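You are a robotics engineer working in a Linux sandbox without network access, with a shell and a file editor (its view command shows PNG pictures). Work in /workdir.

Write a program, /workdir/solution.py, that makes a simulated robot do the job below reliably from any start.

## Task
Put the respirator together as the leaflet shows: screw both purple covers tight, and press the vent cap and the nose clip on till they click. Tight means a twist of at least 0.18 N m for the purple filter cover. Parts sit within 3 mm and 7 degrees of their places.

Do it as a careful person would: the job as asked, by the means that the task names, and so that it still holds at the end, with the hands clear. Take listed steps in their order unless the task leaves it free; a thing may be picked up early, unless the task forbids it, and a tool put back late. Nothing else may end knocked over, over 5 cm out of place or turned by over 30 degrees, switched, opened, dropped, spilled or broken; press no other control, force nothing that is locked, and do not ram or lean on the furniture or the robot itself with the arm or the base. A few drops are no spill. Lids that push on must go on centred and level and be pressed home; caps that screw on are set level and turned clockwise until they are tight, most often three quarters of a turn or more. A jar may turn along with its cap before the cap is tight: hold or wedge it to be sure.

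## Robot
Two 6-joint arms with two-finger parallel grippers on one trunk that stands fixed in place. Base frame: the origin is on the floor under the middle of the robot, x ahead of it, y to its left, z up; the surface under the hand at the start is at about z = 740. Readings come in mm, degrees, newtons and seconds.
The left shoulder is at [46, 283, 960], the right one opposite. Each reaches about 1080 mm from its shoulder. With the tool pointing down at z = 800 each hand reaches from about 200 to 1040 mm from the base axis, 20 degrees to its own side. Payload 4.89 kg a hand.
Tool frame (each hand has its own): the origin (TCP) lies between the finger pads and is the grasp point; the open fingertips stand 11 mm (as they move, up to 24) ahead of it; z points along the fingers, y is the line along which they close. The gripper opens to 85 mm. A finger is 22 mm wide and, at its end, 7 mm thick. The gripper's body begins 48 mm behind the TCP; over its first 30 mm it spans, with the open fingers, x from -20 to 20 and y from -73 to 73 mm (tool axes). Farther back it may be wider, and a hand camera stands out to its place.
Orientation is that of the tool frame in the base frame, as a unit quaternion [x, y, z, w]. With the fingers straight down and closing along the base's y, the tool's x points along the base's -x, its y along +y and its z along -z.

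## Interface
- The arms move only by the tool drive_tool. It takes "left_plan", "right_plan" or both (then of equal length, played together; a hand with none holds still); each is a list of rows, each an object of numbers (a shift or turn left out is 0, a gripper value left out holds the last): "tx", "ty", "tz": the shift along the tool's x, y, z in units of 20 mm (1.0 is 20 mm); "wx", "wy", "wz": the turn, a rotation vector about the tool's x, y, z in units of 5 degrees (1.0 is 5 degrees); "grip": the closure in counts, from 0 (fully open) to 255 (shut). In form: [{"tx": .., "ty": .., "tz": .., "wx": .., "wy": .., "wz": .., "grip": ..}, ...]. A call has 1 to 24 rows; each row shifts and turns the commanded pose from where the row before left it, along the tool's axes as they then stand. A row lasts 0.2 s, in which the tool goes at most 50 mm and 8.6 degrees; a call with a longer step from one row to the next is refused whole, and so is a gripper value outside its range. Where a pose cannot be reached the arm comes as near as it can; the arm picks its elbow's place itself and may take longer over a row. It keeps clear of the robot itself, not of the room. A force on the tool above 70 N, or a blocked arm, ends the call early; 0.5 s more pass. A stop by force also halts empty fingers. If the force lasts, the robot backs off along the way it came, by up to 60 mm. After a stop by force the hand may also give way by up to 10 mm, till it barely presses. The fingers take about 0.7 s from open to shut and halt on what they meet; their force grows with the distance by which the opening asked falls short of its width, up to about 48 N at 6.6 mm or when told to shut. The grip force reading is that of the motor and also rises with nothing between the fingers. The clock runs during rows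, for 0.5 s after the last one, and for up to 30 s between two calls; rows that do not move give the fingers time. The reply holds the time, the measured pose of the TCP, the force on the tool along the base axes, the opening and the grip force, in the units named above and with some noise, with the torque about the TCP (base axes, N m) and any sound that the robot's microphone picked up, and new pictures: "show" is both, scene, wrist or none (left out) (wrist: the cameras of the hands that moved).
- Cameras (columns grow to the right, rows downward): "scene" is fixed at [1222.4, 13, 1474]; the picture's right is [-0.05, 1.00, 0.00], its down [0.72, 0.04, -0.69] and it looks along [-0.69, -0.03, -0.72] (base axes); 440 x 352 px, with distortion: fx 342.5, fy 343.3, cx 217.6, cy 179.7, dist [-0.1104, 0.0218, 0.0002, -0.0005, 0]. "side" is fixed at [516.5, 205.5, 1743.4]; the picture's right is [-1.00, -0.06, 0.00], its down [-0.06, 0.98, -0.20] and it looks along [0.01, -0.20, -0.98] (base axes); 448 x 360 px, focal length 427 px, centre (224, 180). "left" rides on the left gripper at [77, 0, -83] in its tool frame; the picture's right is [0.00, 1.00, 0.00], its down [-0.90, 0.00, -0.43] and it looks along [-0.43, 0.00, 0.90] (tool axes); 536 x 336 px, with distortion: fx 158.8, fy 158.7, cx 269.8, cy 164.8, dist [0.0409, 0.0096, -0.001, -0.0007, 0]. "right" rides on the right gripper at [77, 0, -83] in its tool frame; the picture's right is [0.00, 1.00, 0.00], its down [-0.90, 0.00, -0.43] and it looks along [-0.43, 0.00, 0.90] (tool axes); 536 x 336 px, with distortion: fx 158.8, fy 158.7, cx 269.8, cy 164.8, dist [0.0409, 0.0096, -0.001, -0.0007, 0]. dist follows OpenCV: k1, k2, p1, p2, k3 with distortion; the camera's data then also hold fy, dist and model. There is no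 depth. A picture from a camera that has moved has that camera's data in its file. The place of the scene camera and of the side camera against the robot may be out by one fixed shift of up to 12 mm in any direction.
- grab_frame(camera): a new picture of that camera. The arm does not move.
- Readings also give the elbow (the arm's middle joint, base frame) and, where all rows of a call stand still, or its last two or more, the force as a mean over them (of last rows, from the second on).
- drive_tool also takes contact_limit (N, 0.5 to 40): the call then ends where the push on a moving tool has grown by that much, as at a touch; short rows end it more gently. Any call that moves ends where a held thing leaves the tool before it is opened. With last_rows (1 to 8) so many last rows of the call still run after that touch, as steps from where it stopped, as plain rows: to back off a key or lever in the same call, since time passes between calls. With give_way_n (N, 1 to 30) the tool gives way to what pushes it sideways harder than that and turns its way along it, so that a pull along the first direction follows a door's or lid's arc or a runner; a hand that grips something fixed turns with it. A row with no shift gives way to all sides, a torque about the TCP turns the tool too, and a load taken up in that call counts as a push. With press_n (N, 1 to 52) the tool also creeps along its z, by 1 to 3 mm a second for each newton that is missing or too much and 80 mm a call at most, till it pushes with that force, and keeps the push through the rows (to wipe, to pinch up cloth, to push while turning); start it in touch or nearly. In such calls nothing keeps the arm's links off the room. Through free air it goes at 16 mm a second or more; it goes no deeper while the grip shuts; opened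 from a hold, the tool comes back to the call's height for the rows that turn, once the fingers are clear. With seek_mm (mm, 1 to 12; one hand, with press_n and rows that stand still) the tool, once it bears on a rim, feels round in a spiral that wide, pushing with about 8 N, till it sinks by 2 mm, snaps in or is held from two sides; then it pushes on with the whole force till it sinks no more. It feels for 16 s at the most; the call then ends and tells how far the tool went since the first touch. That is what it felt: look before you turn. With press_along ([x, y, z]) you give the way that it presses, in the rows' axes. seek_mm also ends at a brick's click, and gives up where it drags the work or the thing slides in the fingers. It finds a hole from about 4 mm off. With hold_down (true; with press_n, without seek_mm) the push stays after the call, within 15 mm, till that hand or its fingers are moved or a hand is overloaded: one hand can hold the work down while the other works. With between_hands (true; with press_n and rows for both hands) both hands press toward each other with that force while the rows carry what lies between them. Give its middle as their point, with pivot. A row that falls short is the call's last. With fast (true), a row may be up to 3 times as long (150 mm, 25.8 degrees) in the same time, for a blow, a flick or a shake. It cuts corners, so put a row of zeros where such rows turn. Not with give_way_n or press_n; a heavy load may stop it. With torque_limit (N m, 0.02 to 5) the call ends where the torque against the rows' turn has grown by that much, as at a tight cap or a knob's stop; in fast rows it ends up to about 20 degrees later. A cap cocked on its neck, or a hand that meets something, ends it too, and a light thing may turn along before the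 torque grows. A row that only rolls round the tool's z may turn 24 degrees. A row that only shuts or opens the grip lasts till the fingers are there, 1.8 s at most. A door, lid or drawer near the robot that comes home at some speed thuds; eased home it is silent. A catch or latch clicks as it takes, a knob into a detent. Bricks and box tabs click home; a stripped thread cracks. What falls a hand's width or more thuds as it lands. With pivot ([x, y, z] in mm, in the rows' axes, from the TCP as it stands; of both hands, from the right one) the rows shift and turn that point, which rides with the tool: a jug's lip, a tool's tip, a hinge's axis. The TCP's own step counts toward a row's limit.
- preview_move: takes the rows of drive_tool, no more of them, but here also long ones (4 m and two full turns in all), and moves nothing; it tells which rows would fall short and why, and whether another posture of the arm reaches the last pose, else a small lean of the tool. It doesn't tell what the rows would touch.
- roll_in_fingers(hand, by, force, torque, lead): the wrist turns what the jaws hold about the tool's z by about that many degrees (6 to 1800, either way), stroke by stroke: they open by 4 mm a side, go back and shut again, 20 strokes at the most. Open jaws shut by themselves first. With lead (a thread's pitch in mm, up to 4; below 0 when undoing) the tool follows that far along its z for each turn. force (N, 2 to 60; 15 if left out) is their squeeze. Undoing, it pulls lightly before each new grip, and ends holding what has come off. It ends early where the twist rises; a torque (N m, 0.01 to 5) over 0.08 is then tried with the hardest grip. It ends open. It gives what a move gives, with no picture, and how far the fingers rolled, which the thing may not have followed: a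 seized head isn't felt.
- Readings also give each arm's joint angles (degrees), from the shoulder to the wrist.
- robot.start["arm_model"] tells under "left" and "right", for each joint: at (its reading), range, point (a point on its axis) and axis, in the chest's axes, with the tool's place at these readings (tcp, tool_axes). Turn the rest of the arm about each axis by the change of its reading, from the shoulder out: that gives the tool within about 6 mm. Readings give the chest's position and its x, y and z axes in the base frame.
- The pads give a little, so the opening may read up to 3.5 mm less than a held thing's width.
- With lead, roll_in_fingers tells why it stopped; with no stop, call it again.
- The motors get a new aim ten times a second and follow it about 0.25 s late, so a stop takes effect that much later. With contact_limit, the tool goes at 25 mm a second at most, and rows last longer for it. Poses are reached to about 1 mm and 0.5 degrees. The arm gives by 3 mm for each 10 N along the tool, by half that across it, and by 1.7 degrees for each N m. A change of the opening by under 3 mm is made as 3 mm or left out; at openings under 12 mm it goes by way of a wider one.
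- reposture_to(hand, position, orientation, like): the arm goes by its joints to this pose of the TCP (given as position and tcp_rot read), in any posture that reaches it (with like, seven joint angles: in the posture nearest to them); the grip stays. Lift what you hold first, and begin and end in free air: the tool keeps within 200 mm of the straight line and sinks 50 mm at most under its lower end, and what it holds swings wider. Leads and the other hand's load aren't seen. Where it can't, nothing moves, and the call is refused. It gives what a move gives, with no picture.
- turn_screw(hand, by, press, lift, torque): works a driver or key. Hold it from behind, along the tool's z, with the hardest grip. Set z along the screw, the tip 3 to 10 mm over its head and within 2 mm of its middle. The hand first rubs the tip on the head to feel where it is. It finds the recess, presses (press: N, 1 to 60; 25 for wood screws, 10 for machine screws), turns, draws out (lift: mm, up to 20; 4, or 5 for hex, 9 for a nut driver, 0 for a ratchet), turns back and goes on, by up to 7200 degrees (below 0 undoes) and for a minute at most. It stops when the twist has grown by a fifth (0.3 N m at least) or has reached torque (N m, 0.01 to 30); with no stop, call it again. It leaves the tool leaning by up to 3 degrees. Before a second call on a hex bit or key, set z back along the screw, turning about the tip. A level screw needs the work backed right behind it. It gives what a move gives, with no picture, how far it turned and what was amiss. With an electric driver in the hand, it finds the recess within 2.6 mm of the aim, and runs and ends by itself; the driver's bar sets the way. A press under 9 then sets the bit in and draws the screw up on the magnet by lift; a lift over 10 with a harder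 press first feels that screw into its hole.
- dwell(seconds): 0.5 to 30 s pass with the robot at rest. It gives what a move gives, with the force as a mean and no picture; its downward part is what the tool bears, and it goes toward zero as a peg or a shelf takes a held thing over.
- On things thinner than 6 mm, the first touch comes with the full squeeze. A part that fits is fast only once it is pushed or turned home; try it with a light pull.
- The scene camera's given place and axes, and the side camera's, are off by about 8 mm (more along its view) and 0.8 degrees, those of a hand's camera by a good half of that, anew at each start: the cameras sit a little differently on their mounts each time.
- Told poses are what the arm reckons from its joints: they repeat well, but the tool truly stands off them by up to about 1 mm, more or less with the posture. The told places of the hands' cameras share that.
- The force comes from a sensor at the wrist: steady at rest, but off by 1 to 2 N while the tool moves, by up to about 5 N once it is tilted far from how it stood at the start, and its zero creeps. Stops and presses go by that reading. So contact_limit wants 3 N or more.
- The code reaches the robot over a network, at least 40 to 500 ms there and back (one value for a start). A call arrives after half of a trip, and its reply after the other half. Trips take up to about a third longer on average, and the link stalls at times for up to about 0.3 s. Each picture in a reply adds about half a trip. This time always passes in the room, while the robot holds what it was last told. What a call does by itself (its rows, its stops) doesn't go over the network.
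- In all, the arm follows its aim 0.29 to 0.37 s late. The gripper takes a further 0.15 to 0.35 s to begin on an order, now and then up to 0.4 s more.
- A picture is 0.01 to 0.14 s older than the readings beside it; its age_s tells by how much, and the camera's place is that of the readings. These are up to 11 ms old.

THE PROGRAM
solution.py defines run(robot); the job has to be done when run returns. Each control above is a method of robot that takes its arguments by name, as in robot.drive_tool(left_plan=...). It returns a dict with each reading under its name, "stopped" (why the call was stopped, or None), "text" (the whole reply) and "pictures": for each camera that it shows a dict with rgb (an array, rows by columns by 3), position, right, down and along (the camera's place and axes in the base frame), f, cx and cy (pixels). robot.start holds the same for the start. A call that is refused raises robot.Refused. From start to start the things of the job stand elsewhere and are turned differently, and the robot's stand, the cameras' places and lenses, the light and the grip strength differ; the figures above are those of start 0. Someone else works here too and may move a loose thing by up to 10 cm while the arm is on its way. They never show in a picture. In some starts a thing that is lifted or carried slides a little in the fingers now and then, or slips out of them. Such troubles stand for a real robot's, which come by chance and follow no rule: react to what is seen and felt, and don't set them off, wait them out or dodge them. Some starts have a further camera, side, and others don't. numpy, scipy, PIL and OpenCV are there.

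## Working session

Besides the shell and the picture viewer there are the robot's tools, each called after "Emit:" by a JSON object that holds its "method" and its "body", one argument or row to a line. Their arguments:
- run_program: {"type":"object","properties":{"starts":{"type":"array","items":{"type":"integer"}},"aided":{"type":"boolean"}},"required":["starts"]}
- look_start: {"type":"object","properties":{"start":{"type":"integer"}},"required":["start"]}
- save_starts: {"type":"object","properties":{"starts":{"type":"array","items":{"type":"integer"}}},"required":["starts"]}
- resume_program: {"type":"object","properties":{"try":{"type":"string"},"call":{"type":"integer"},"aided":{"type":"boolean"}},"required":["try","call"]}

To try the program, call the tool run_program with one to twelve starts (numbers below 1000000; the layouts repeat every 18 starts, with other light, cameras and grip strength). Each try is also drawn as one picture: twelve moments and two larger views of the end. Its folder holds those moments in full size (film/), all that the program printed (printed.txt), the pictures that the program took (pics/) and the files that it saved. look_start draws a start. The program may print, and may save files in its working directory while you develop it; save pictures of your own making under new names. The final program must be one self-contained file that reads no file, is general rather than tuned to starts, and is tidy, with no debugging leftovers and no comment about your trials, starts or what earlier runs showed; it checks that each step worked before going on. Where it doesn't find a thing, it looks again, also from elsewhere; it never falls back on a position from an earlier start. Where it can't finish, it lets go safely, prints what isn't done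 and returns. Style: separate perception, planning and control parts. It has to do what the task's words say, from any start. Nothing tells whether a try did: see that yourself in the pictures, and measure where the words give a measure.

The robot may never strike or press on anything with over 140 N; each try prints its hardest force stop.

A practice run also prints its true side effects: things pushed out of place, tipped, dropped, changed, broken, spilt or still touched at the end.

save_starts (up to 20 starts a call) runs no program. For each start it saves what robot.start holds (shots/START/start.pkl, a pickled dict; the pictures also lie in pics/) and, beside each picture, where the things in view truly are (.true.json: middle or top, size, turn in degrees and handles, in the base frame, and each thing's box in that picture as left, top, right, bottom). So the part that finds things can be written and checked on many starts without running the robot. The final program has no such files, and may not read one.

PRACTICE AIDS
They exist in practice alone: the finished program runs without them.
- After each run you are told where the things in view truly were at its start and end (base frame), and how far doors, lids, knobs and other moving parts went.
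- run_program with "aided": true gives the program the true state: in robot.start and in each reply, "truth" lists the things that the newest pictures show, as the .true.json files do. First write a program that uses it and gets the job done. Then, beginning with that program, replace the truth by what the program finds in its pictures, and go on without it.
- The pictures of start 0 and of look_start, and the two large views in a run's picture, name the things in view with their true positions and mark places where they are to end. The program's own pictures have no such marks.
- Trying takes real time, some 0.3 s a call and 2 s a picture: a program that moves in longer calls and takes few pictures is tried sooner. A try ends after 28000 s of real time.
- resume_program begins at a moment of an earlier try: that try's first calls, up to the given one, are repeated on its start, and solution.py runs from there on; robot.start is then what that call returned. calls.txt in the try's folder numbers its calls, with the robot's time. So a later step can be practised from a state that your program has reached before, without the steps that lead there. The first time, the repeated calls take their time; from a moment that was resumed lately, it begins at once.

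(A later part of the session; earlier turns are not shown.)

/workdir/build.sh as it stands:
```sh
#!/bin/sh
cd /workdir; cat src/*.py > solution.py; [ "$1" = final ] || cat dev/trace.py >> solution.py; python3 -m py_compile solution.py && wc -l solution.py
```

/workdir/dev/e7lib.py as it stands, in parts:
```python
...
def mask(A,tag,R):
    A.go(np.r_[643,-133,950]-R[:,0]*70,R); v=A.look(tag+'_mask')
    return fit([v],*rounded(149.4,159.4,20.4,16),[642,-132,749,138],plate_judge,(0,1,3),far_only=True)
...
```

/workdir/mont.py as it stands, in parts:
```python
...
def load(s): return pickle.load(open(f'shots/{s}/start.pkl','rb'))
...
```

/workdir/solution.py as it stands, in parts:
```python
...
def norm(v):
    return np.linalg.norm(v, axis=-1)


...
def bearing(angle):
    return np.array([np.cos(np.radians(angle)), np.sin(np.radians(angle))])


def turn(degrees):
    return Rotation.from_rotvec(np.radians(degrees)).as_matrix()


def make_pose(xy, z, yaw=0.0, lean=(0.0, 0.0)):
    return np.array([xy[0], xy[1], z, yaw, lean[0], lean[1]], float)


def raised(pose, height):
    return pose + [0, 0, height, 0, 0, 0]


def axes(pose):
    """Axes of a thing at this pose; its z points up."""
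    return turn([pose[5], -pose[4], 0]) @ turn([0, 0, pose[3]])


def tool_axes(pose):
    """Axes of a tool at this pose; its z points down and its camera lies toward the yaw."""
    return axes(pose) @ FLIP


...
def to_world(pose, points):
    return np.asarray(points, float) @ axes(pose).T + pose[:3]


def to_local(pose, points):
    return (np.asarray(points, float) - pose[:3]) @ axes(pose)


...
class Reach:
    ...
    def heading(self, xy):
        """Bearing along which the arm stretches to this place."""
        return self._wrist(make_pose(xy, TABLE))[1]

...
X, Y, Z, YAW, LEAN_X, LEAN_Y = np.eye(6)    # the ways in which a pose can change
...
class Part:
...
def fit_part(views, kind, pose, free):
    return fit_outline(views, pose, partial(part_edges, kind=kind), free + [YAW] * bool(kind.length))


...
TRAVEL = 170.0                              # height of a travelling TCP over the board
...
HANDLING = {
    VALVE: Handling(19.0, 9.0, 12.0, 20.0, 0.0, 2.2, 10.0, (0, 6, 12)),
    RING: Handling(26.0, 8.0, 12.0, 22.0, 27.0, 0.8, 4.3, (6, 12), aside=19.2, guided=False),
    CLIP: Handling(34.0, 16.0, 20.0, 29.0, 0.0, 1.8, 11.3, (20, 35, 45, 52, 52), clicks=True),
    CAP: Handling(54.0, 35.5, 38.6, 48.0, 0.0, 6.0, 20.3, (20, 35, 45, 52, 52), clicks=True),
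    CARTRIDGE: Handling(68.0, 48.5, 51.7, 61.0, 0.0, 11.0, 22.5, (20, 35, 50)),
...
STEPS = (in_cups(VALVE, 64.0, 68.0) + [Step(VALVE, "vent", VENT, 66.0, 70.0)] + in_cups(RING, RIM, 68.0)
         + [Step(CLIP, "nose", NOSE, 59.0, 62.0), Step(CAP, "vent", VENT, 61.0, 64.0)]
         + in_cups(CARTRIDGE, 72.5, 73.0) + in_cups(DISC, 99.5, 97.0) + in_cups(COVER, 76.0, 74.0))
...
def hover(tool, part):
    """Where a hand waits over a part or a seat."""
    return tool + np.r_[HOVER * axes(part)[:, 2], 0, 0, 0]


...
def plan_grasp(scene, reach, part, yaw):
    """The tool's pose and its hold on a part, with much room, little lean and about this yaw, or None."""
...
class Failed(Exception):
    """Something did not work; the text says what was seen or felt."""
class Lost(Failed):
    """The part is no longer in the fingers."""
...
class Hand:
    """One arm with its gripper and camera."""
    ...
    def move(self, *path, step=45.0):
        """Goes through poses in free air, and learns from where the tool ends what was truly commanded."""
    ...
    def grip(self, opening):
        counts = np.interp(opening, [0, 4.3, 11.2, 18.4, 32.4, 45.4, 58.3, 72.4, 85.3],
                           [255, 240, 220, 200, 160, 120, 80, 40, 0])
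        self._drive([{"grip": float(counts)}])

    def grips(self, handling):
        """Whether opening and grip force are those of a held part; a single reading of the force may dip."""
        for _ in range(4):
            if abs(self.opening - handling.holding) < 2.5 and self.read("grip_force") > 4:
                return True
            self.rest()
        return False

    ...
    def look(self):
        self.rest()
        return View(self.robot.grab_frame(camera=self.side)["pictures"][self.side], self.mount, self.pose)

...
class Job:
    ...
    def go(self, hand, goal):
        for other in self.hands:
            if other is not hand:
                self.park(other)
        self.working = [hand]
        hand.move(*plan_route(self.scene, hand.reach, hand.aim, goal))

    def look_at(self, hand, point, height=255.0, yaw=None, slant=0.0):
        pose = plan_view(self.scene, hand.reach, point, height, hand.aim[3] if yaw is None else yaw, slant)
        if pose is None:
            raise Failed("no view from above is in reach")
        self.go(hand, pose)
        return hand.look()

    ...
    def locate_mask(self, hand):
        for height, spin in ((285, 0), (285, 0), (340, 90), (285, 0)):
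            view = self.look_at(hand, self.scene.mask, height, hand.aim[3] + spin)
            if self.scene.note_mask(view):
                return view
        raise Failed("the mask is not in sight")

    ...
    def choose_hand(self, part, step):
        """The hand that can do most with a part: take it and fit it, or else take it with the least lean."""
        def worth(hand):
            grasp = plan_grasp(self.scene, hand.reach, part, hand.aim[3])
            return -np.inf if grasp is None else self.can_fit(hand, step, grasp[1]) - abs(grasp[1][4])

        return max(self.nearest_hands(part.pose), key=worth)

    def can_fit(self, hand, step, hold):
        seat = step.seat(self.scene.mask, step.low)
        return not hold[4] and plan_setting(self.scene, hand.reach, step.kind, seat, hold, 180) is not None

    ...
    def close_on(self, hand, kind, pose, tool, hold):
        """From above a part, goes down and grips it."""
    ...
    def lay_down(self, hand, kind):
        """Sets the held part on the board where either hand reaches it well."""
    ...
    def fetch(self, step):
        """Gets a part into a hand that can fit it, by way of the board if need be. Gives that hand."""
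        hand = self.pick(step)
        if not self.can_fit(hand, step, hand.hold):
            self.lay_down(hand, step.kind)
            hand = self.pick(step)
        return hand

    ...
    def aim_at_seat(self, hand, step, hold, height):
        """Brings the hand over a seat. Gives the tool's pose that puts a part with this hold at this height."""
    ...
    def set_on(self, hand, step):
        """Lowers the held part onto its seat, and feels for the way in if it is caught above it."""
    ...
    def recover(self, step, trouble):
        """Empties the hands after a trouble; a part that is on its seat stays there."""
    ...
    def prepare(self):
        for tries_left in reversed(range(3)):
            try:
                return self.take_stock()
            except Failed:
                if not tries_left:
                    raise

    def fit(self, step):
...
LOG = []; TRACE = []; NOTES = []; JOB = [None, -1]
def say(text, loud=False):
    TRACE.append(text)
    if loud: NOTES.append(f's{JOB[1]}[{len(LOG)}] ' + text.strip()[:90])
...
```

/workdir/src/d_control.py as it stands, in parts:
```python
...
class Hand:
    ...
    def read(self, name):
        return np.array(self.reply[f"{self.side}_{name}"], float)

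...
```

```bash
cd /workdir; python3 - <<'E'
import pickle
d=pickle.load(open('runs/040_start3010/data.pkl','rb'))
last=None
for i,l in enumerate(d['log']):
    t=[(x['centre'],x['tilt']) for x in l['truth'] or [] if x['name'].startswith('orange')]
    if t!=last and l['step']>=3: print(i,l['step'],l['tag'],t)
    last=t
E
awk '{printf "%s:%s:%s ", $1,$2,substr($4,1,5)}' runs/039_start3007/calls.txt | cut -c1500-6000
```

```text
45 3 locate_mask [([684.0, 136.0, 759.0], 0), ([743.0, -107.0, 928.0], 0)]
46 3 aim_at_seat [([684.0, 136.0, 759.0], 0), ([649.0, -106.0, 882.0], 0)]
47 3 locate_mask [([685.0, 136.0, 759.0], 0), ([648.0, -106.0, 819.0], 0)]
50 4 locate_mask [([747.0, -48.0, 929.0], 1), ([648.0, -106.0, 819.0], 0)]
51 4 aim_at_seat [([714.0, -41.0, 882.0], 0), ([648.0, -106.0, 819.0], 0)]
52 4 locate_mask [([713.0, -42.0, 819.0], 0), ([648.0, -106.0, 819.0], 0)]
61 5 locate_mask [([714.0, -42.0, 819.0], 0), ([648.0, -106.0, 819.0], 0)]
93 11 locate_mask [([712.0, -42.0, 819.0], 0), ([646.0, -106.0, 819.0], 0)]
98 12 locate_mask [([713.0, -42.0, 819.0], 0), ([647.0, -106.0, 819.0], 0)]
5:201.0:drive 106:202.6:drive 107:204.2:drive 108:209.9:drive 109:213.1:drive 110:214.4:dwell 111:214.7:grab_ 112:217.4:drive 113:219.7:drive 114:221.0:dwell 115:221.3:grab_ 116:222.8:drive 117:225.6:drive 118:226.8:drive 119:228.6:drive 120:230.4:drive 121:232.0:drive 122:235.2:drive 123:236.5:dwell 124:236.8:grab_ 125:239.2:drive 126:240.5:dwell 127:240.8:grab_ 128:242.1:drive 129:243.3:drive 130:244.5:drive 131:247.0:drive 132:248.4:drive 133:249.8:drive 134:258.7:drive 135:261.3:drive 136:263.2:drive 137:264.8:drive 138:268.1:drive 139:269.7:drive 140:271.7:drive 141:273.0:dwell 142:273.3:grab_ 143:277.1:drive 144:278.4:dwell 145:278.7:grab_ 146:281.0:drive 147:283.2:drive 148:284.5:dwell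 149:284.8:grab_ 150:289.2:drive 151:290.5:dwell 152:290.9:grab_ 153:292.5:drive 154:295.3:drive 155:296.5:drive 156:297.7:drive 157:298.8:drive 158:300.4:drive 159:302.2:drive 160:303.8:drive 161:307.6:drive 162:308.9:dwell 163:309.2:grab_ 164:311.6:drive 165:312.9:dwell 166:313.2:grab_ 167:314.5:drive 168:315.7:drive 169:316.9:drive 170:320.0:drive 171:321.6:drive 172:323.4:drive 173:325.1:drive 174:328.4:drive 175:330.0:drive 176:332.0:drive 177:333.3:dwell 178:333.6:grab_ 179:337.4:drive 180:338.7:dwell 181:339.0:grab_ 182:341.5:drive 183:343.7:drive 184:345.0:dwell 185:345.3:grab_ 186:346.9:drive 187:349.7:drive 188:350.9:drive 189:352.4:drive 190:354.2:drive 191:355.8:drive 192:359.4:drive 193:360.7:dwell 194:361.0:grab_ 195:363.5:drive 196:364.8:dwell 197:365.1:grab_ 198:366.5:drive 199:367.7:drive 200:368.9:drive 201:371.5:drive 202:373.5:drive 203:375.1:drive 204:377.1:drive 205:378.7:drive 206:382.1:drive 207:383.7:drive 208:385.7:drive 209:387.0:dwell 210:387.3:grab_ 211:391.9:drive 212:395.9:drive 213:397.2:dwell 214:397.5:grab_ 215:399.6:drive 216:401.6:drive 217:402.9:dwell 218:403.2:grab_ 219:404.7:drive 220:407.5:drive 221:408.7:drive 222:410.5:drive 223:412.1:drive 224:413.7:drive 225:416.9:drive 226:418.1:dwell 227:418.4:grab_ 228:421.0:drive 229:422.3:dwell 230:422.6:grab_ 231:423.9:drive 232:426.9:drive 233:428.5:drive 234:430.3:drive 235:431.9:drive 236:435.2:drive 237:437.0:drive 238:438.8:drive 239:440.8:drive 240:442.1:dwell 241:442.4:grab_ 242:447.4:drive 243:451.0:drive 244:452.3:dwell 245:452.7:grab_ 246:454.7:drive 247:456.8:drive 248:458.1:dwell 249:458.4:grab_ 250:459.9:drive 251:462.7:drive 252:463.9:drive 253:465.5:drive 254:467.1:drive 255:468.7:drive 256:471.8:drive 257:473.1:dwell 258:473.3:grab_ 259:475.6:drive 260:477.5:drive 261:478.8:dwell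 262:479.1:grab_ 263:480.8:drive 264:482.1:dwell 265:482.4:grab_ 266:484.9:drive 267:486.2:dwell 268:486.5:grab_ 269:488.2:drive 270:490.2:drive 271:491.8:drive 272:494.0:drive 273:495.8:drive 274:497.6:drive 275:499.1:drive 276:500.9:drive 277:502.2:dwell 278:502.6:grab_ 279:504.2:drive 280:505.4:dwell 281:505.8:grab_ 282:507.3:drive 283:508.6:dwell 284:508.9:grab_ 285:511.1:drive 286:512.4:dwell 287:512.7:grab_ 288:514.4:drive 289:516.4:drive 290:517.8:drive 291:519.9:drive 292:521.7:drive 293:523.5:drive 294:525.1:drive 295:526.9:drive 296:528.1:dwell 297:528.4:grab_ 298:530.1:drive 299:531.4:dwell 300:531.7:grab_ 301:533.3:drive 302:534.6:dwell 303:534.9:grab_ 304:537.1:drive 305:538.4:dwell 306:538.7:grab_ 307:540.2:drive 308:542.2:drive 309:543.8:drive 310:546.0:drive 311:547.7:drive 312:549.5:drive 313:551.1:drive 314:552.9:drive 315:554.2:dwell 316:554.5:grab_ 317:556.2:drive 318:557.5:dwell 319:557.8:grab_ 320:559.6:drive 321:560.9:dwell 322:561.2:grab_ 323:563.4:drive 324:564.7:dwell 325:565.0:grab_ 326:566.7:drive 327:568.7:drive 328:570.3:drive 329:572.6:drive 330:574.4:drive 331:576.2:drive 332:577.8:drive 333:579.5:drive 334:580.9:dwell 335:581.1:grab_ 336:582.8:drive 337:584.1:dwell 338:584.4:grab_ 339:586.0:drive 340:587.2:dwell 341:587.5:grab_ 342:589.7:drive 343:591.0:dwell 344:591.4:grab_ 345:592.9:drive 346:594.9:drive 347:596.4:drive 348:598.7:drive 349:600.5:drive 350:602.2:drive 351:603.8:drive 352:605.6:drive 353:606.9:dwell 354:607.2:grab_ 355:608.8:drive 356:610.0:dwell 357:610.3:grab_ 358:612.1:drive 359:613.4:dwell 360:613.7:grab_ 361:615.9:drive 362:617.2:dwell 363:617.5:grab_ 364:619.0:drive 365:621.1:drive 366:622.6:drive 367:624.8:drive 368:626.6:drive 369:628.4:drive 370:629.9:drive 371:631.9:drive 372:633.2:dwell 373:633.5:grab_ 374:635.1:drive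 375:636.5:dwell 376:636.7:grab_ 377:638.5:drive 378:639.8:dwell 379:640.1:grab_ 380:642.3:drive 381:643.5:dwell 382:643.8:grab_ 383:645.6:drive 384:647.6:drive 385:649.0:drive 386:651
```

View /workdir/view/a.png

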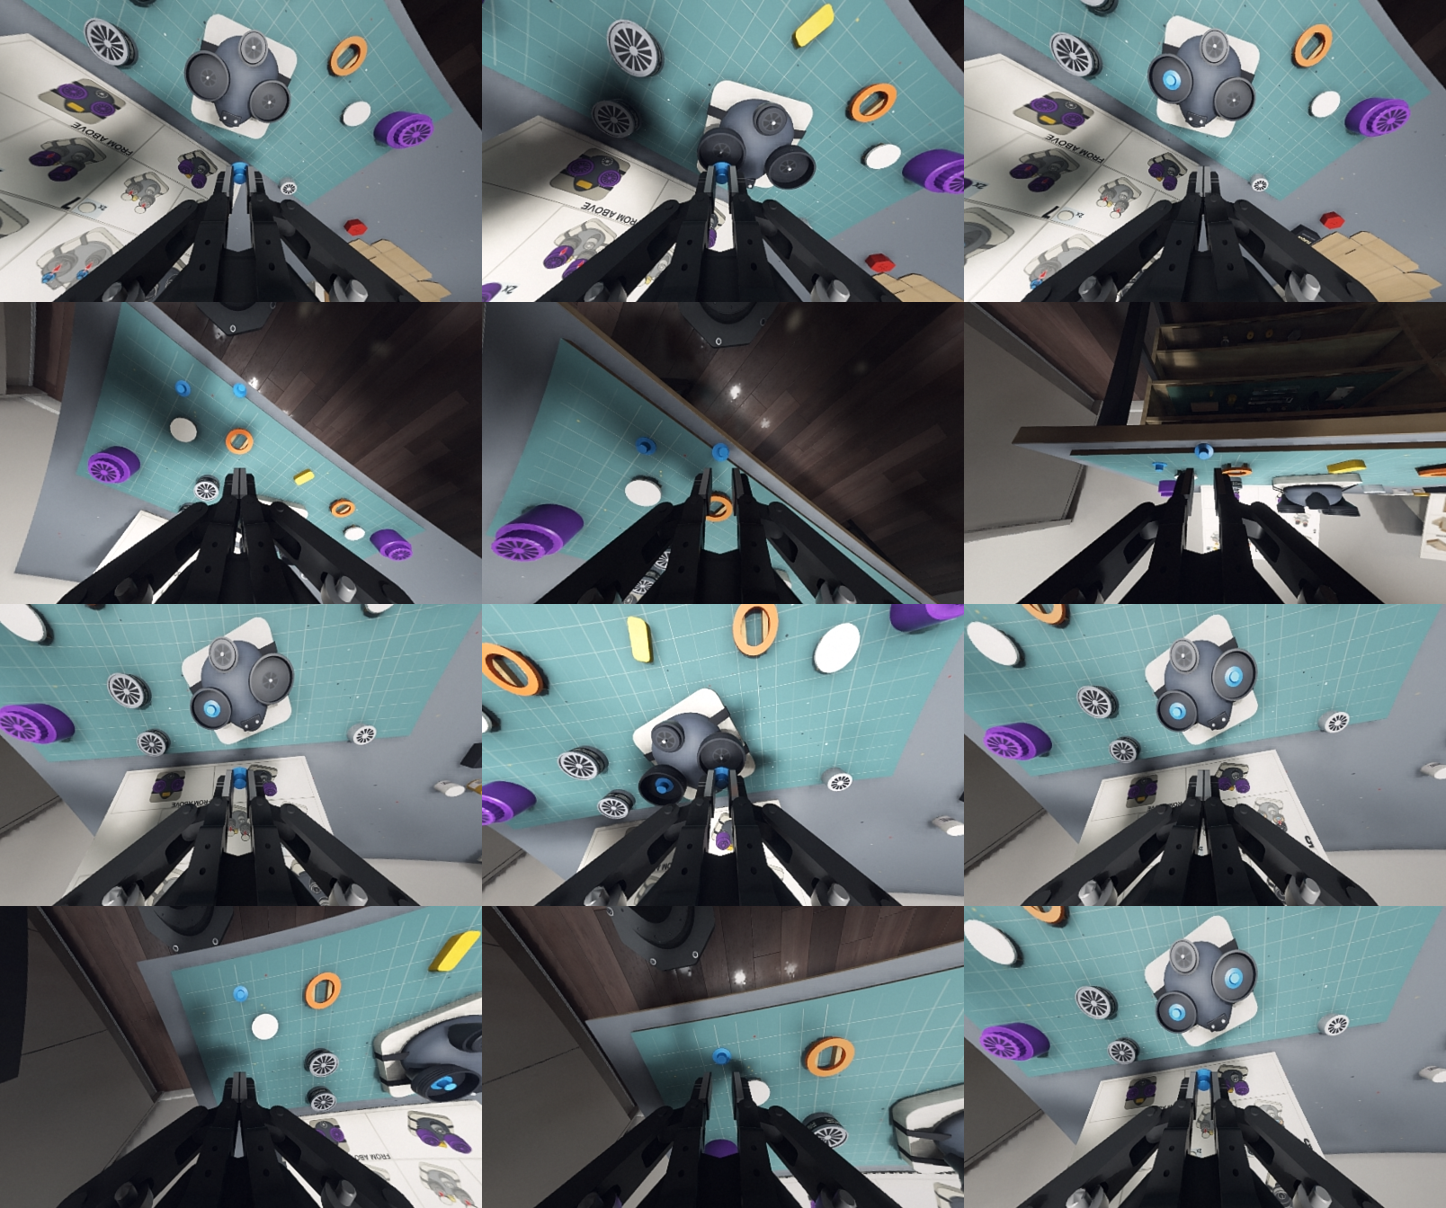

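```bash
cd /workdir; python3 - <<'E'
from PIL import Image
import glob
d='runs/039_start3007/pics/'
ns=[246,250,254,264,267,279,283,288,297,302,305,308,318,322,325,328]
S=Image.new('RGB',(4*380,4*320))
for k,n in enumerate(ns):
    im=Image.open(glob.glob(d+f'{n}_*.png')[0]).convert('RGB').crop((175,40,365,200+40)).resize((380,400),Image.BICUBIC).crop((0,0,380,400)).resize((380,320))
    S.paste(im,(380*(k%4),320*(k//4)))
S.save('view/a.png')
E
cat runs/039_start3007/printed.txt | head; sed -n 255,278p runs/039_start3007/calls.txt | cut -c1-200
```

```text
Stopped: the sealing ring lies off its place. Not done: sealing ring (second cup), nose clip (nose), vent cap (vent), filter cartridge (first cup), filter cartridge (second cup), filter disc (first cup), filter disc (second cup), filter cover (first cup), filter cover (second cup).
255 468.7 s drive_tool
256 471.8 s drive_tool
257 473.1 s dwell
258 473.3 s grab_frame
259 475.6 s drive_tool
260 477.5 s drive_tool
261 478.8 s dwell
262 479.1 s grab_frame
263 480.8 s drive_tool
264 482.1 s dwell
265 482.4 s grab_frame
266 484.9 s drive_tool
267 486.2 s dwell
268 486.5 s grab_frame
269 488.2 s drive_tool
270 490.2 s drive_tool
271 491.8 s drive_tool
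272 494.0 s drive_tool
273 495.8 s drive_tool
274 497.6 s drive_tool
275 499.1 s drive_tool
276 500.9 s drive_tool
277 502.2 s dwell
278 502.6 s grab_frame
```

View /workdir/view/a.png

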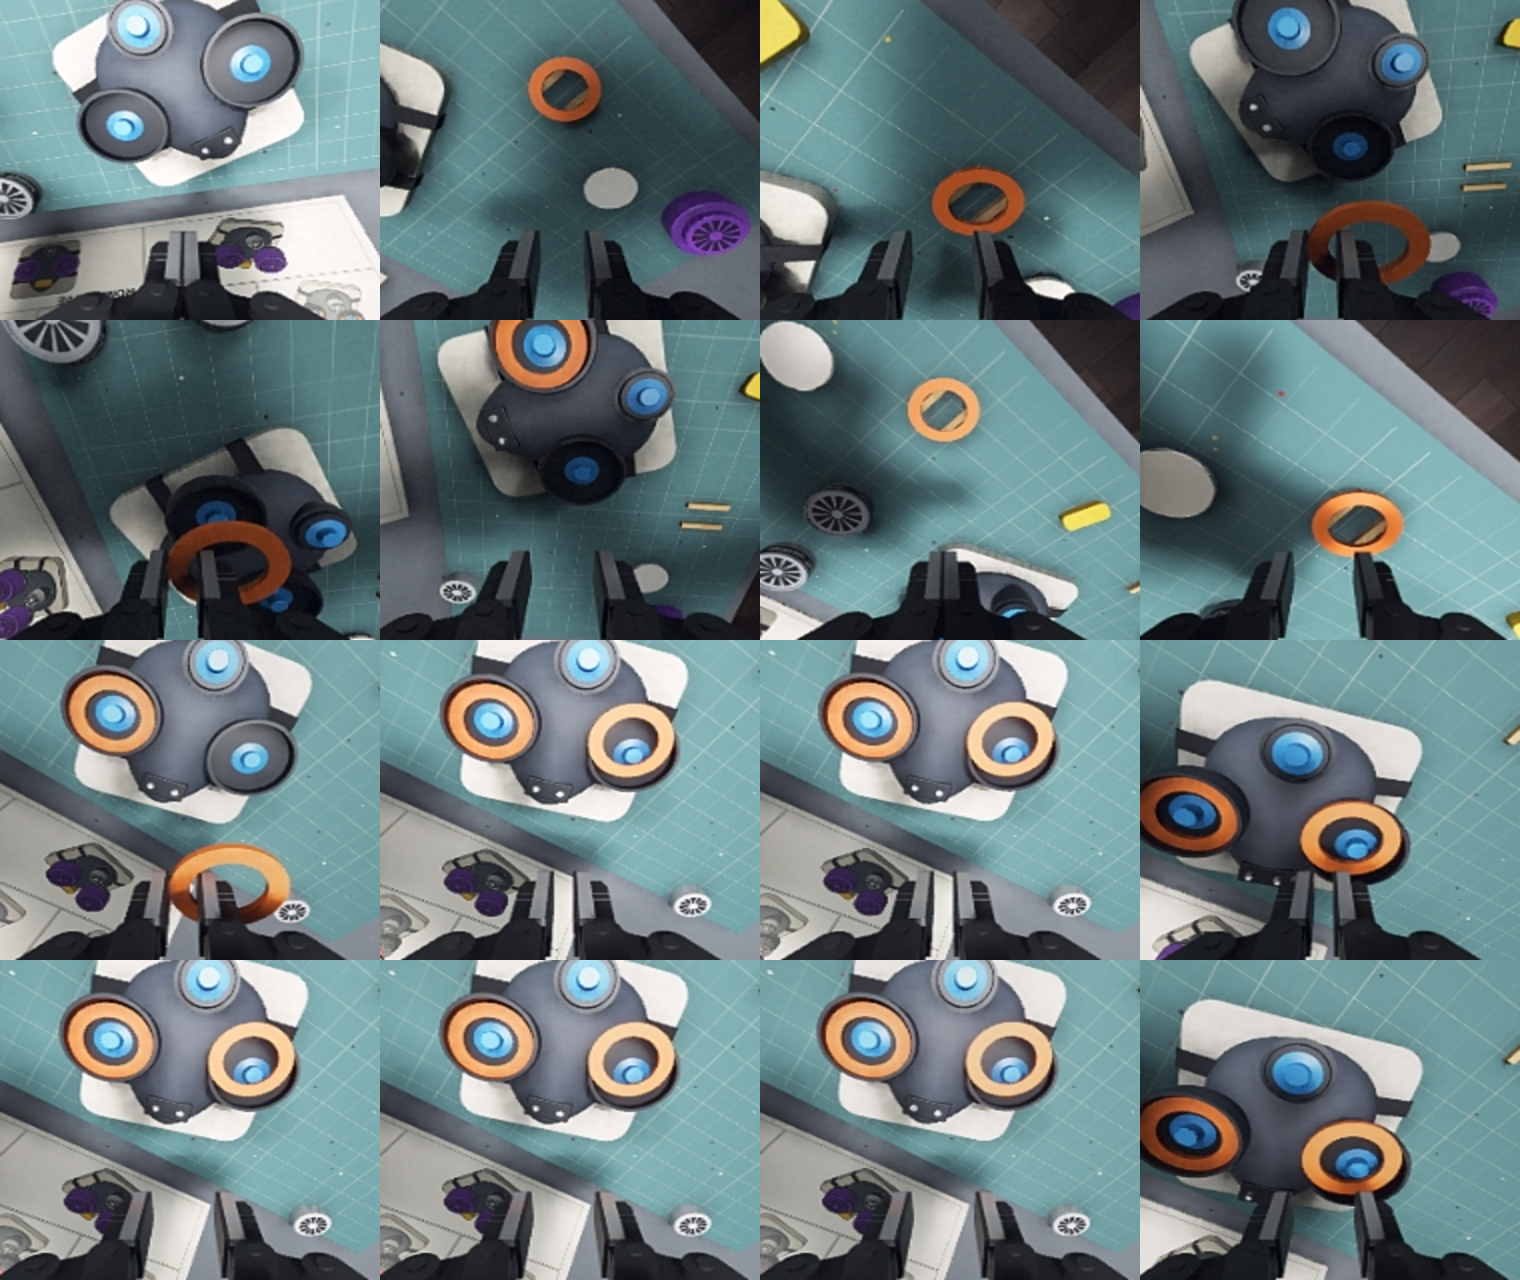

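```bash
cd /workdir; cat src/b_w_mask.py src/b_view.py; cat dev/x_drop.py; ls runs | sed 's/_.*//' | uniq -c | tr '\n' ' '
```

```text
# ---- The board and the mask. Their poses, and those of loose parts, lie at their feet. ----

BOARD = (760.0, 330.0)
BOARD_HEIGHT = 9.0
PLATE = (150.0, 160.0, 20.5)                # the white plate that the mask is strapped to
PLATE_HEIGHT = 18.2
PLATE_OUTLINE = rounded(*PLATE, PLATE_HEIGHT)
CUPS, VENT, NOSE = ((46.0, 0.0), (-46.0, 0.0)), (0.0, -52.0), (0.0, 46.0)
RIM = 80.0
MASK_BODY = ([(0, -12, 20, 58), (0, 20, 20, 40), (0, 45, 20, 27), (0, -4, 50, 42),        # level discs: x, y, z, radius
              (*NOSE, 45, 17), (*NOSE, 62, 15), (*VENT, 50, 19), (*VENT, 68, 17)]
             + [(*cup, z, 30) for cup in CUPS for z in (50, 65, RIM)])


def find_board(views):
    """The board's rough pose, with its y pointing away from the robot, or None."""
    cell = 8.0
    points = grid(make_pose((650, 0), TABLE + BOARD_HEIGHT), 1500, 1700, cell)
    seen = [view.sees(points) for view in views]
    teal = sum(view.tint("teal", view.sample(view.project(points))) * part for view, part in zip(views, seen))
    teal = (teal / np.maximum(sum(seen), 1)).astype(np.float32)
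    offsets = grid(np.zeros(6), 900, 900, cell)
    best, found = 0.2, None
    for yaw in np.arange(0, 180, 1.5):
        distance = box_distance(to_local(make_pose((0, 0), 0, yaw), offsets), *BOARD)
        score = mean_over(teal, distance < 0) - 0.3 * mean_over(teal, (distance > 0) & (distance < 30))
        if score.max() > best:
            best, place = score.max(), points.reshape(-1, 3)[score.argmax()]
            found = make_pose(place, place[2], yaw if bearing(yaw + 90) @ place[:2] > 0 else yaw + 180)
    return found


def match_mask(view, near, span, yaws, discs):
    """Searches a top view around a pose for the mask's light plate and dark body. Gives a score and the pose."""
    cell = 2.5
    points = grid(make_pose(near, near[2]), 2 * span + 260, 2 * span + 260, cell, PLATE_HEIGHT)
    colours, seen = view.sample(view.project(points)), view.sees(points)
    teal = np.where(seen, view.tint("teal", colours), 0.5).astype(np.float32)
    light = (np.clip(view.brightness(colours), -0.8, 0.3) * seen).astype(np.float32)
    patch = grid(make_pose(near, near[2]), 260, 260, cell, PLATE_HEIGHT)
    best = (-np.inf, near)
    for yaw in yaws:
        pose = make_pose(near, near[2], yaw)
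        eye, local = to_local(pose, view.eye), to_local(pose, patch)
        distance, body, bare_body = box_distance(local, *PLATE), hidden(eye, local, discs), hidden(eye, local, MASK_BODY)
        plate, around = (distance < 0) & ~body, (distance > 0) & (distance < 14) & ~body
        score = mean_over(teal, around) - mean_over(teal, plate) + mean_over(light, plate) - mean_over(light, bare_body)
        score[norm(points[..., :2] - near[:2]) > span] = -np.inf
        if score.max() > best[0]:
            best = score.max(), make_pose(points.reshape(-1, 3)[score.argmax()], near[2], yaw)
    return best


def plate_edges(view, mask, reach, discs):
    """The plate's edges that face away from the camera: there nothing but its top meets the board."""
    def judge(inner, outer):
        return np.minimum(2 * (view.tint("plain", inner) - view.tint("plain", outer)) - 0.3,
                          (view.brightness(inner) - view.brightness(outer) + 0.25) / 0.15)

    (points, normals), eye = PLATE_OUTLINE, to_local(mask, view.eye)
    far_side = ((eye - points) * normals).sum(1) < -3
    usable = far_side & view.sees(to_world(mask, points)) & ~hidden(eye, points, discs, 1.5)
    return Edges(view, mask, points, normals, judge, reach, usable)


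def fit_mask(view, mask, discs):
    pose, shares = fit_outline([view], mask, partial(plate_edges, discs=discs), [X, Y, YAW])
    return pose, shares[0]


def calibrate(views, mask, discs):
    """Finds how a hand's camera sits on its mount, and the mask's pose, from several views of the plate."""
    yaws = mask[3] + np.arange(-9, 10, 3)
    edges = [plate_edges(view, fit_mask(view, match_mask(view, mask, 35, yaws, discs)[1], discs)[0], 2.0, discs)
             for view in views]

    def placed(values):
        for view in views:
            view.set_mount(values[:6])
        return mask + [values[6], values[7], 0, values[8], 0, 0]

    def residuals(values):
        pose = placed(values)
        return np.concatenate([edge.misfit(pose) for edge in edges] + [0.05 * values[:6]])

    values = np.zeros(9)
    for scale in (3.0, 0.6, 0.3):
        values = least_squares(residuals, values, loss="cauchy", f_scale=scale).x
        edges = [plate_edges(view, placed(values), 1.5 + scale / 2, discs) for view in views]
    return values[:6], placed(values), np.array([edge.share(placed(values)) for edge in edges])


def pin_contrast(view, mask):
    """How clearly the mask's two nose pins and its vent post stand out as light spots."""
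    contrast = 0.0
    for spot in ((-9.0, NOSE[1], 67.0), (9.0, NOSE[1], 67.0), (*VENT, 75.0)):
        middle, around = (view.brightness(view.sample(view.project(to_world(mask, circle(radius, 0, 12)[0] + spot))))
                          for radius in (1.0, 6.0))
        contrast += np.clip(middle.mean() - np.median(around), -0.3, 0.3)
    return contrast

# ======================================================================================
# Perception
# ======================================================================================

X, Y, Z, YAW, LEAN_X, LEAN_Y = np.eye(6)    # the ways in which a pose can change
FINGER_ROW = 180                            # below this row a hand's picture may show its own fingers


class View:
    """A picture with its camera; `tool` is the pose of the hand that carries the camera."""

    def __init__(self, picture, mount=np.zeros(6), tool=None):
        self.tool = tool
        self.focal = np.array([picture["f"], picture.get("fy", picture["f"])])
        self.centre = np.array([picture["cx"], picture["cy"]])
        self.distortion = np.array(picture.get("dist", np.zeros(5)), float)
        self.told_eye = np.array(picture["position"], float)
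        left, _, right = np.linalg.svd(np.column_stack([picture["right"], picture["down"], picture["along"]]))
        self.told_frame = left @ right
        self.set_mount(mount)
        self.image = cv2.GaussianBlur(picture["rgb"].astype(np.float32), (0, 0), 0.6)
        self.board = self._board_colour()

    def _board_colour(self):
        colours = self.image[::3, ::3].reshape(-1, 3)
        strength = (colours[:, 1] - colours[:, 0] - abs(colours[:, 2] - colours[:, 1])) / level(colours)
        teal = colours[strength > max(0.6 * np.percentile(strength, 97), 0.08)]
        return np.median(teal, axis=0) if len(teal) > 50 else np.array([100.0, 150.0, 150.0])

    def set_mount(self, mount):
        self.eye = self.told_eye + self.told_frame @ mount[:3]
        self.frame = self.told_frame @ turn(mount[3:])

    def project(self, points):
        local = (np.asarray(points, float) - self.eye) @ self.frame
        depth = np.maximum(local[..., 2], 1e-3)
        x, y = local[..., 0] / depth, local[..., 1] / depth
        k1, k2, p1, p2, k3 = self.distortion
        r2 = np.minimum(x * x + y * y, 5)
        gain = 1 + r2 * (k1 + r2 * (k2 + r2 * k3))
        return np.stack([x * gain + 2 * p1 * x * y + p2 * (r2 + 2 * x * x),
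                         y * gain + p1 * (r2 + 2 * y * y) + 2 * p2 * x * y], -1) * self.focal + self.centre

    def sees(self, points):
        rows = self.image.shape[0] if self.tool is None else FINGER_ROW
        pixels = self.project(points)
        return np.all((pixels > 2) & (pixels < [self.image.shape[1] - 3, rows - 3]), axis=-1)

    def sample(self, pixels):
        flat = np.clip(pixels, -9, 9999).astype(np.float32).reshape(pixels.shape[0], -1, 2)
        colours = cv2.remap(self.image, flat, None, cv2.INTER_CUBIC, borderMode=cv2.BORDER_REPLICATE)
        return np.maximum(colours, 0).reshape(*pixels.shape[:-1], 3)

    def tint(self, name, colours):
        """How much of a named tint colours have, from 0 to 1, with the board's colour as the yardstick."""
        (r, g, b), (r0, g0, b0) = (np.moveaxis(c / level(c)[..., None], -1, 0) for c in (colours, self.board))
        b = b + g0 - b0
        teal = (g - r) / (g0 - r0)
        values = {
            "teal": lambda: np.minimum(2.5 * teal - 0.75, 2 - 10 * abs(b - g)),
            "plain": lambda: np.minimum(1.75 - 2.5 * teal, 2 - 6 * np.maximum(r - g, abs(b - g))),
            "blue": lambda: np.minimum(np.maximum((b - g - 0.07) / 0.08, (colours[..., 2] - 243) / 8),
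                                       (g - r - 0.08) / 0.1),
            "warm": lambda: np.minimum((r - b - 0.05) / 0.1, (g - b - 0.03) / 0.06),
            "purple": lambda: np.minimum((r - g + 0.04) / 0.1, (b - g - 0.1) / 0.15),
        }
        return np.clip(values[name](), 0, 1).astype(np.float32)

    def brightness(self, colours):
        """Against the board's, as a logarithm."""
        return np.log(level(colours) / level(self.board)).astype(np.float32)


def level(colours):
    return colours.mean(-1) + 15


def grid(pose, width, depth, cell, z=0.0):
    """Points that cover a level rectangle, as the rows and columns of a top view."""
    x, y = np.meshgrid(*(np.arange(-(size // (2 * cell)), size // (2 * cell) + 1) * cell for size in (width, depth)))
    return to_world(pose, np.dstack([x, y, np.full(x.shape, z)]))


def mean_over(image, shape):
    """At each place of a top view, the mean over a shape that is centred there."""
    return cv2.filter2D(image, -1, shape.astype(np.float32) / max(shape.sum(), 1), borderType=cv2.BORDER_REPLICATE)


def box_distance(points, width, depth, radius=0.0):
    """Signed distance from a rectangle with round corners."""
    excess = np.abs(points[..., :2]) - [width / 2 - radius, depth / 2 - radius]
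    return norm(np.maximum(excess, 0)) + np.minimum(excess.max(-1), 0) - radius


class Edges:
    """The edges that a view shows near an outline, which is given as points and normals in a thing's own frame.

    `judge` rates the colours on the inner and outer side of an edge; `reach` is how many pixels off it may lie.
    """

    def __init__(self, view, pose, points, normals, judge, reach, usable):
        self.view, self.points = view, points
        pixels, ahead, outside = (view.project(to_world(pose, points + 0.1 * shift))
                                  for shift in (0, np.cross(UP, normals), normals))
        self.across = unit(ahead - pixels)[:, ::-1] * [1, -1]
        self.across *= np.sign(((outside - pixels) * self.across).sum(1))[:, None]
        steps = np.arange(-reach - 3, reach + 3.01, 0.5)
        profile = view.sample(pixels[:, None] + steps[:, None] * self.across[:, None])
        inner, outer, steps = profile[:, :-8], profile[:, 8:], steps[4:-4]
        slope = np.abs(((profile[:, 3:-5] - profile[:, 5:-3]) * unit(inner - outer)).sum(2))
        fitting = np.clip(judge(inner, outer), 0, 1)
        peak = np.zeros(slope.shape, bool)
        peak[:, 1:-1] = (slope[:, 1:-1] >= slope[:, :-2]) & (slope[:, 1:-1] > slope[:, 2:]) & (slope[:, 1:-1] > 2)
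        score = peak * np.sqrt(slope) * fitting * np.exp(-0.5 * (steps / reach) ** 2)
        row, best = np.arange(len(pixels)), np.clip(score.argmax(1), 1, len(steps) - 2)
        before, top, after = (slope[row, best + k] for k in (-1, 0, 1))
        shift = steps[best] + np.clip(0.25 * (before - after) / np.minimum(before - 2 * top + after, -1e-6), -0.5, 0.5)
        self.pixels = pixels + shift[:, None] * self.across
        self.weight = fitting[row, best] * (score[row, best] > 0) * np.minimum(1, top / 8) * usable

    def offsets(self, pose):
        return ((self.view.project(to_world(pose, self.points)) - self.pixels) * self.across).sum(1)

    def misfit(self, pose):
        return (self.offsets(pose) * self.weight)[self.weight > 0]

    def share(self, pose):
        """Part of the outline that lies on an edge."""
        return np.mean((self.weight > 0.2) & (np.abs(self.offsets(pose)) < 0.7))


def fit_outline(views, pose, find, free, reaches=(3.0, 2.0, 1.5)):
    """Moves a pose along the rows of `free` till the edges that `find` gives fit. Also tells each view's share."""
    for reach in reaches:
        edges = [find(view, pose, reach) for view in views]

        def residuals(change):
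            return np.concatenate([edge.misfit(pose + change @ free) for edge in edges] + [0.01 * change])

        pose = pose + least_squares(residuals, np.zeros(len(free)), loss="cauchy", f_scale=0.2 * reach).x @ free
    return pose, np.array([edge.share(pose) for edge in edges])


def hidden(eye, points, discs, margin=0.0):
    """Whether level discs (x, y, z, radius) stand between the eye and these points."""
    behind = np.zeros(points.shape[:-1], bool)
    for x, y, z, radius in discs:
        share = ((z - points[..., 2]) / (eye[2] - points[..., 2]))[..., None]
        behind |= (norm((points + share * (eye - points))[..., :2] - (x, y)) < radius + margin) & (share[..., 0] > 0)
    return behind


import random
_aim = Job.aim_at_seat; DONE = set()
STEPS = [s for s in STEPS if s.kind in (RING, CARTRIDGE, DISC)]
def _aim2(self, hand, step, hold, height):
    tool = _aim(self, hand, step, hold, height)
    if hand.hold is not None and step not in DONE and (step.kind is DISC or step.where.startswith('first')):
        DONE.add(step)
        off = random.choice([0, 5, 8, 12]) if step.kind is DISC else 0
        hand.move(hand.aim + np.r_[off * bearing(random.uniform(0, 360)), 0, 0, 0, 0])
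        hand.release(HANDLING[step.kind].loose); hand.rest()
        say(f'DROP {step.kind.name} off {off}', True)
        raise Lost('dropped')
    return tool
Job.aim_at_seat = _aim2
_trace(Job, 'inspect', lambda j, r, h, s, *a: say(f'inspect {None if r is None else r[:2]}', r is None or r.any()))
      1 002       1 003       1 004       1 005       1 006       1 007       1 008       1 009       1 010       1 011       1 012       1 013       2 014      10 015       1 016       1 017       6 018      12 019       1 020       1 021      12 022       3 023      12 024       1 025       1 026       3 027       3 028       3 029       2 030       1 031      12 032       2 033       4 034       6 035      12 036       1 037       4 038      12 039       2 040 
```

```bash
cd /workdir; python3 - <<'E'
import glob,re,os
n=0
for f in sorted(glob.glob('runs/*/trace.txt')):
    b=int(f[5:8])
    if b in (33,34,35,37,38): continue
    L=open(f).read().splitlines()
    picks=[l for l in L if ' pick ' in l]; n+=len(picks)
    for i,l in enumerate(L):
        if l.strip().startswith('*') and 'left the' in l:
            prev=[x for x in L[:i] if ' pick ' in x]
            print(f[5:-10], '|', prev[-1][:60] if prev else '', '|', l.strip()[:14], l.strip()[-32:], '|', L[i+1].strip()[:40])
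print(n)
E
```

```text
019_start9 | [54] t=442 pick vent cap left at [657.6  59.1 827.8 175.1  - | * 492.7 [] sto ured one at [825.9, -5.5, 830.3] | !pick: Dropped the part left the fingers
022_start15 | [44] t=305 pick valve disc right at [ 356.7 -160.6  825.2  2 | * 381.4 [] the ow the  at [682.5, 134.6, 828.0] | !pick: Dropped the part left the fingers
022_start15 | [44] t=305 pick valve disc right at [ 356.7 -160.6  825.2  2 | * 400.8 [] the ow the  at [681.6, 134.5, 810.9] | !pick: Dropped the part left the fingers
022_start23 | [50] t=369 pick sealing ring right at [508.1 -40.9 827.9 144 | * 370.7 ['hear now the at [600.0, -50.6, 929.4] | !aim_at_seat: Dropped the part left the 
024_start53 | [70] t=593 pick filter cartridge left at [874.6 341.7 831.   | * 639.8 [] the ow the  at [850.6, 245.9, 783.3] | !pick: Lost the part left the fingers
024_start56 | [79] t=725 pick filter disc right at [ 468.8 -135.6  828.9   | * 777.1 [] the ow the  at [815.3, 210.7, 783.0] | !pick: Lost the part left the fingers
028_start61 |  | * 158.2 [] the now the  at [538.4, 97.9, 825.3] | !pick: Lost the part left the fingers
029_start61 | [30] t=160 pick valve disc left at [538.3  97.9 826.  185.3  | * 189.6 [] the w the  at [533.6, -116.9, 807.2] | !feel: Lost the part left the fingers
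029_start61 | [100] t=876 pick filter cartridge right at [ 473.3 -239.4  8 | * 922.8 [] the ow the  at [780.3, 245.4, 829.5] | !pick: Lost the part left the fingers
029_start61 | [119] t=1062 pick filter disc right at [ 434.3 -100.9  829.6 | * 1107.6 [] th  now the at [713.7, 31.9, 873.3] | !try_seat: Lost the part left the finger
029_start63 | [99] t=929 pick filter disc right at [ 609.3 -260.5  821.4   | * 977.4 [] the ow the at [784.2, -112.3, 872.6] | !try_seat: Lost the part left the finger
570
```

```bash
cd /workdir; cat > dev/x_stray.py <<'E'

import random
ARM = dict(on=False, p=0.12)
_drive0 = Hand._drive
def _drive1(self, rows, **options):
    j = JOB[0]
    if ARM['on'] and self.hold is not None and 'tx' in rows[0] and not options:
        at, frame = self.aim[:3].copy(), tool_axes(self.aim)
        for k, row in enumerate(rows):
            at = at + frame @ [row['tx'], row['ty'], row['tz']] * 20
            frame = frame @ turn(np.array([row['wx'], row['wy'], row['wz']]) * 5)
            if norm(at[:2] - j.scene.mask[:2]) < 125 and (random.random() < ARM['p'] or ARM.get('now')):
                ARM['on'] = False
                rows = [dict(r) for r in rows[:k + 3]]
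                rows[k]['grip'] = float(np.interp(self.opening + 9, [0, 11.2, 18.4, 32.4, 45.4, 58.3], [255, 220, 200, 160, 120, 80]))
                try: _drive0(self, rows + [{}] * 3)
                except Lost: pass
                self.aim, self.hold = self.pose, None
                say(f'DROP at {to_local(j.scene.mask, at)}')
                raise Lost('dropped')
    return _drive0(self, rows, **options)
Hand._drive = _drive1
E
cat > dev/x_collect.py <<'E'

def run(robot):
    job = Job(robot); job.prepare(); scene = job.scene; cases = []; out = []
    def cycle(step, word, count):
        kind = step.kind; hand = None
        for n in range(count):
            try:
                if hand is None or hand.hold is None: hand = job.fetch(step)
                ARM['on'] = True
                try:
                    job.go(hand, raised(hand.aim, 0) + np.r_[60 * bearing(random.uniform(0, 360)) * 0, 60, 0, 0, 0])
                    job.aim_at_seat(hand, step, hand.hold, step.low)
                    ARM['now'] = True; hand.move(hand.aim + np.r_[random.uniform(4, 20) * bearing(random.uniform(0, 360)), -random.uniform(0, 25), 0, 0, 0])
                except Lost: pass
                finally: ARM['on'] = ARM['now'] = False
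                hand.grip(20); first = len(LOG)
                views = [job.locate_mask(hand)]
                for corner in ((70, 70), (70, -70), (-70, -70), (-70, 70)):
                    views.append(job.look_at(hand, to_world(scene.mask, [*corner, 0]), 285))
                ts = {tuple(t['centre']): t for l in LOG[first:] for t in l['truth'] if t['name'].startswith(word)}
                ts = [t for c, t in ts.items() if all(norm(np.array(c) - k) > 3 for k in known)]
                if not ts: out.append(word[0] + ':gone'); return False
                t = min(ts, key=lambda t: norm(np.array(t['centre'][:2]) - scene.mask[:2])); local = to_local(scene.mask, t['centre'])
                cases.append(dict(logs=LOG[-5:], truth=t, kind=kind.name, step=STEPS.index(step), discs=list(scene.discs), mask=scene.mask, parts=[(p.kind.name, p.pose) for p in scene.parts]))
                out.append(f'{word[0]}:{local[0]:.0f},{local[1]:.0f},{local[2]:.0f}/{t["tilt"]}')
                if norm(local - [*step.xy, step.foot + 2.5]) < 3.5: job.fitter = hand; out[-1] += '=seat'; return True
                fits = []
                for a in range(0, 360, 45):
                    pose = make_pose(t['centre'], t['centre'][2], 0, t['tilt'] * bearing(a)); pose[:3] -= 2.5 * axes(pose)[:, 2]
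                    fits.append(fit_part(views, kind, pose, [X, Y, Z, LEAN_X, LEAN_Y]))
                pose, shares = max(fits, key=lambda f: f[1].mean()); cases[-1]['fit'] = pose
                say(f'truth {t} fit {pose} {shares}')
                part = Part(kind, pose); hand = job.choose_hand(part, step)
                grasp = plan_grasp(scene, hand.reach, part, hand.aim[3])
                if grasp is None: out[-1] += '=nograsp'; known.append(np.array(t['centre'])); return False
                hand.grip(HANDLING[kind].wide); job.go(hand, hover(grasp[0], pose)); hand.look(); cases[-1]['near'] = LOG[-1]
                try:
                    job.close_on(hand, kind, pose, *grasp); hand.move(hover(grasp[0], pose), step=20.0)
                    if not hand.grips(HANDLING[kind]): raise Failed('not held')
                except Failed as e:
                    out[-1] += '=' + str(e)[12:22]; hand.hold = None
                    known.extend(np.array(x['centre']) for x in robot.grab_frame(camera=hand.side)['truth'] if x['name'].startswith(word)); return False
                if not job.can_fit(hand, step, hand.hold): job.lay_down(hand, kind)
                else: job.go(hand, make_pose(scene.mask[:2] + 190 * bearing(scene.board[3] + random.choice([0, 180, -60, -120])), scene.floor + TRAVEL, hand.reach.heading(scene.mask) + 180 + random.uniform(-100, 100)))
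            except Failed as e:
                out.append(f'{word[0]}:E {str(e)[:25]}'); job.recover(step, e); job.fitter = None
                if isinstance(e, Missing): return False
        return None
    try:
        for s in STEPS[:3]: job.fit(s)
        for steps, word in ((STEPS[3:5], 'orange'), (STEPS[7:9], None), (STEPS[9:11], 'white')):
            if word is None:
                for s in steps:
                    with suppress(Failed): job.fit(s)
                continue
            for s in steps:
                known = [np.array(t['centre']) for t in robot.grab_frame(camera='scene')['truth'] if t['name'].startswith(word) and t['centre'][2] > 765]
                r = cycle(s, word, 5)
                if r is None or r:
                    for h in job.hands:
                        if h.hold is not None: job.set_on(h, s)
                    with suppress(Failed): job.fit(s)
    except Exception: say(traceback.format_exc()); print(traceback.format_exc()[-300:])
    print(' | '.join(out))
    open('trace.txt', 'w').write('\n'.join(TRACE) + '\n'); pickle.dump(cases, open('cases.pkl', 'wb'))
E
./build.sh; cat dev/x_stray.py dev/x_collect.py >> solution.py; python3 -m py_compile solution.py
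```

```text
1430 solution.py
```

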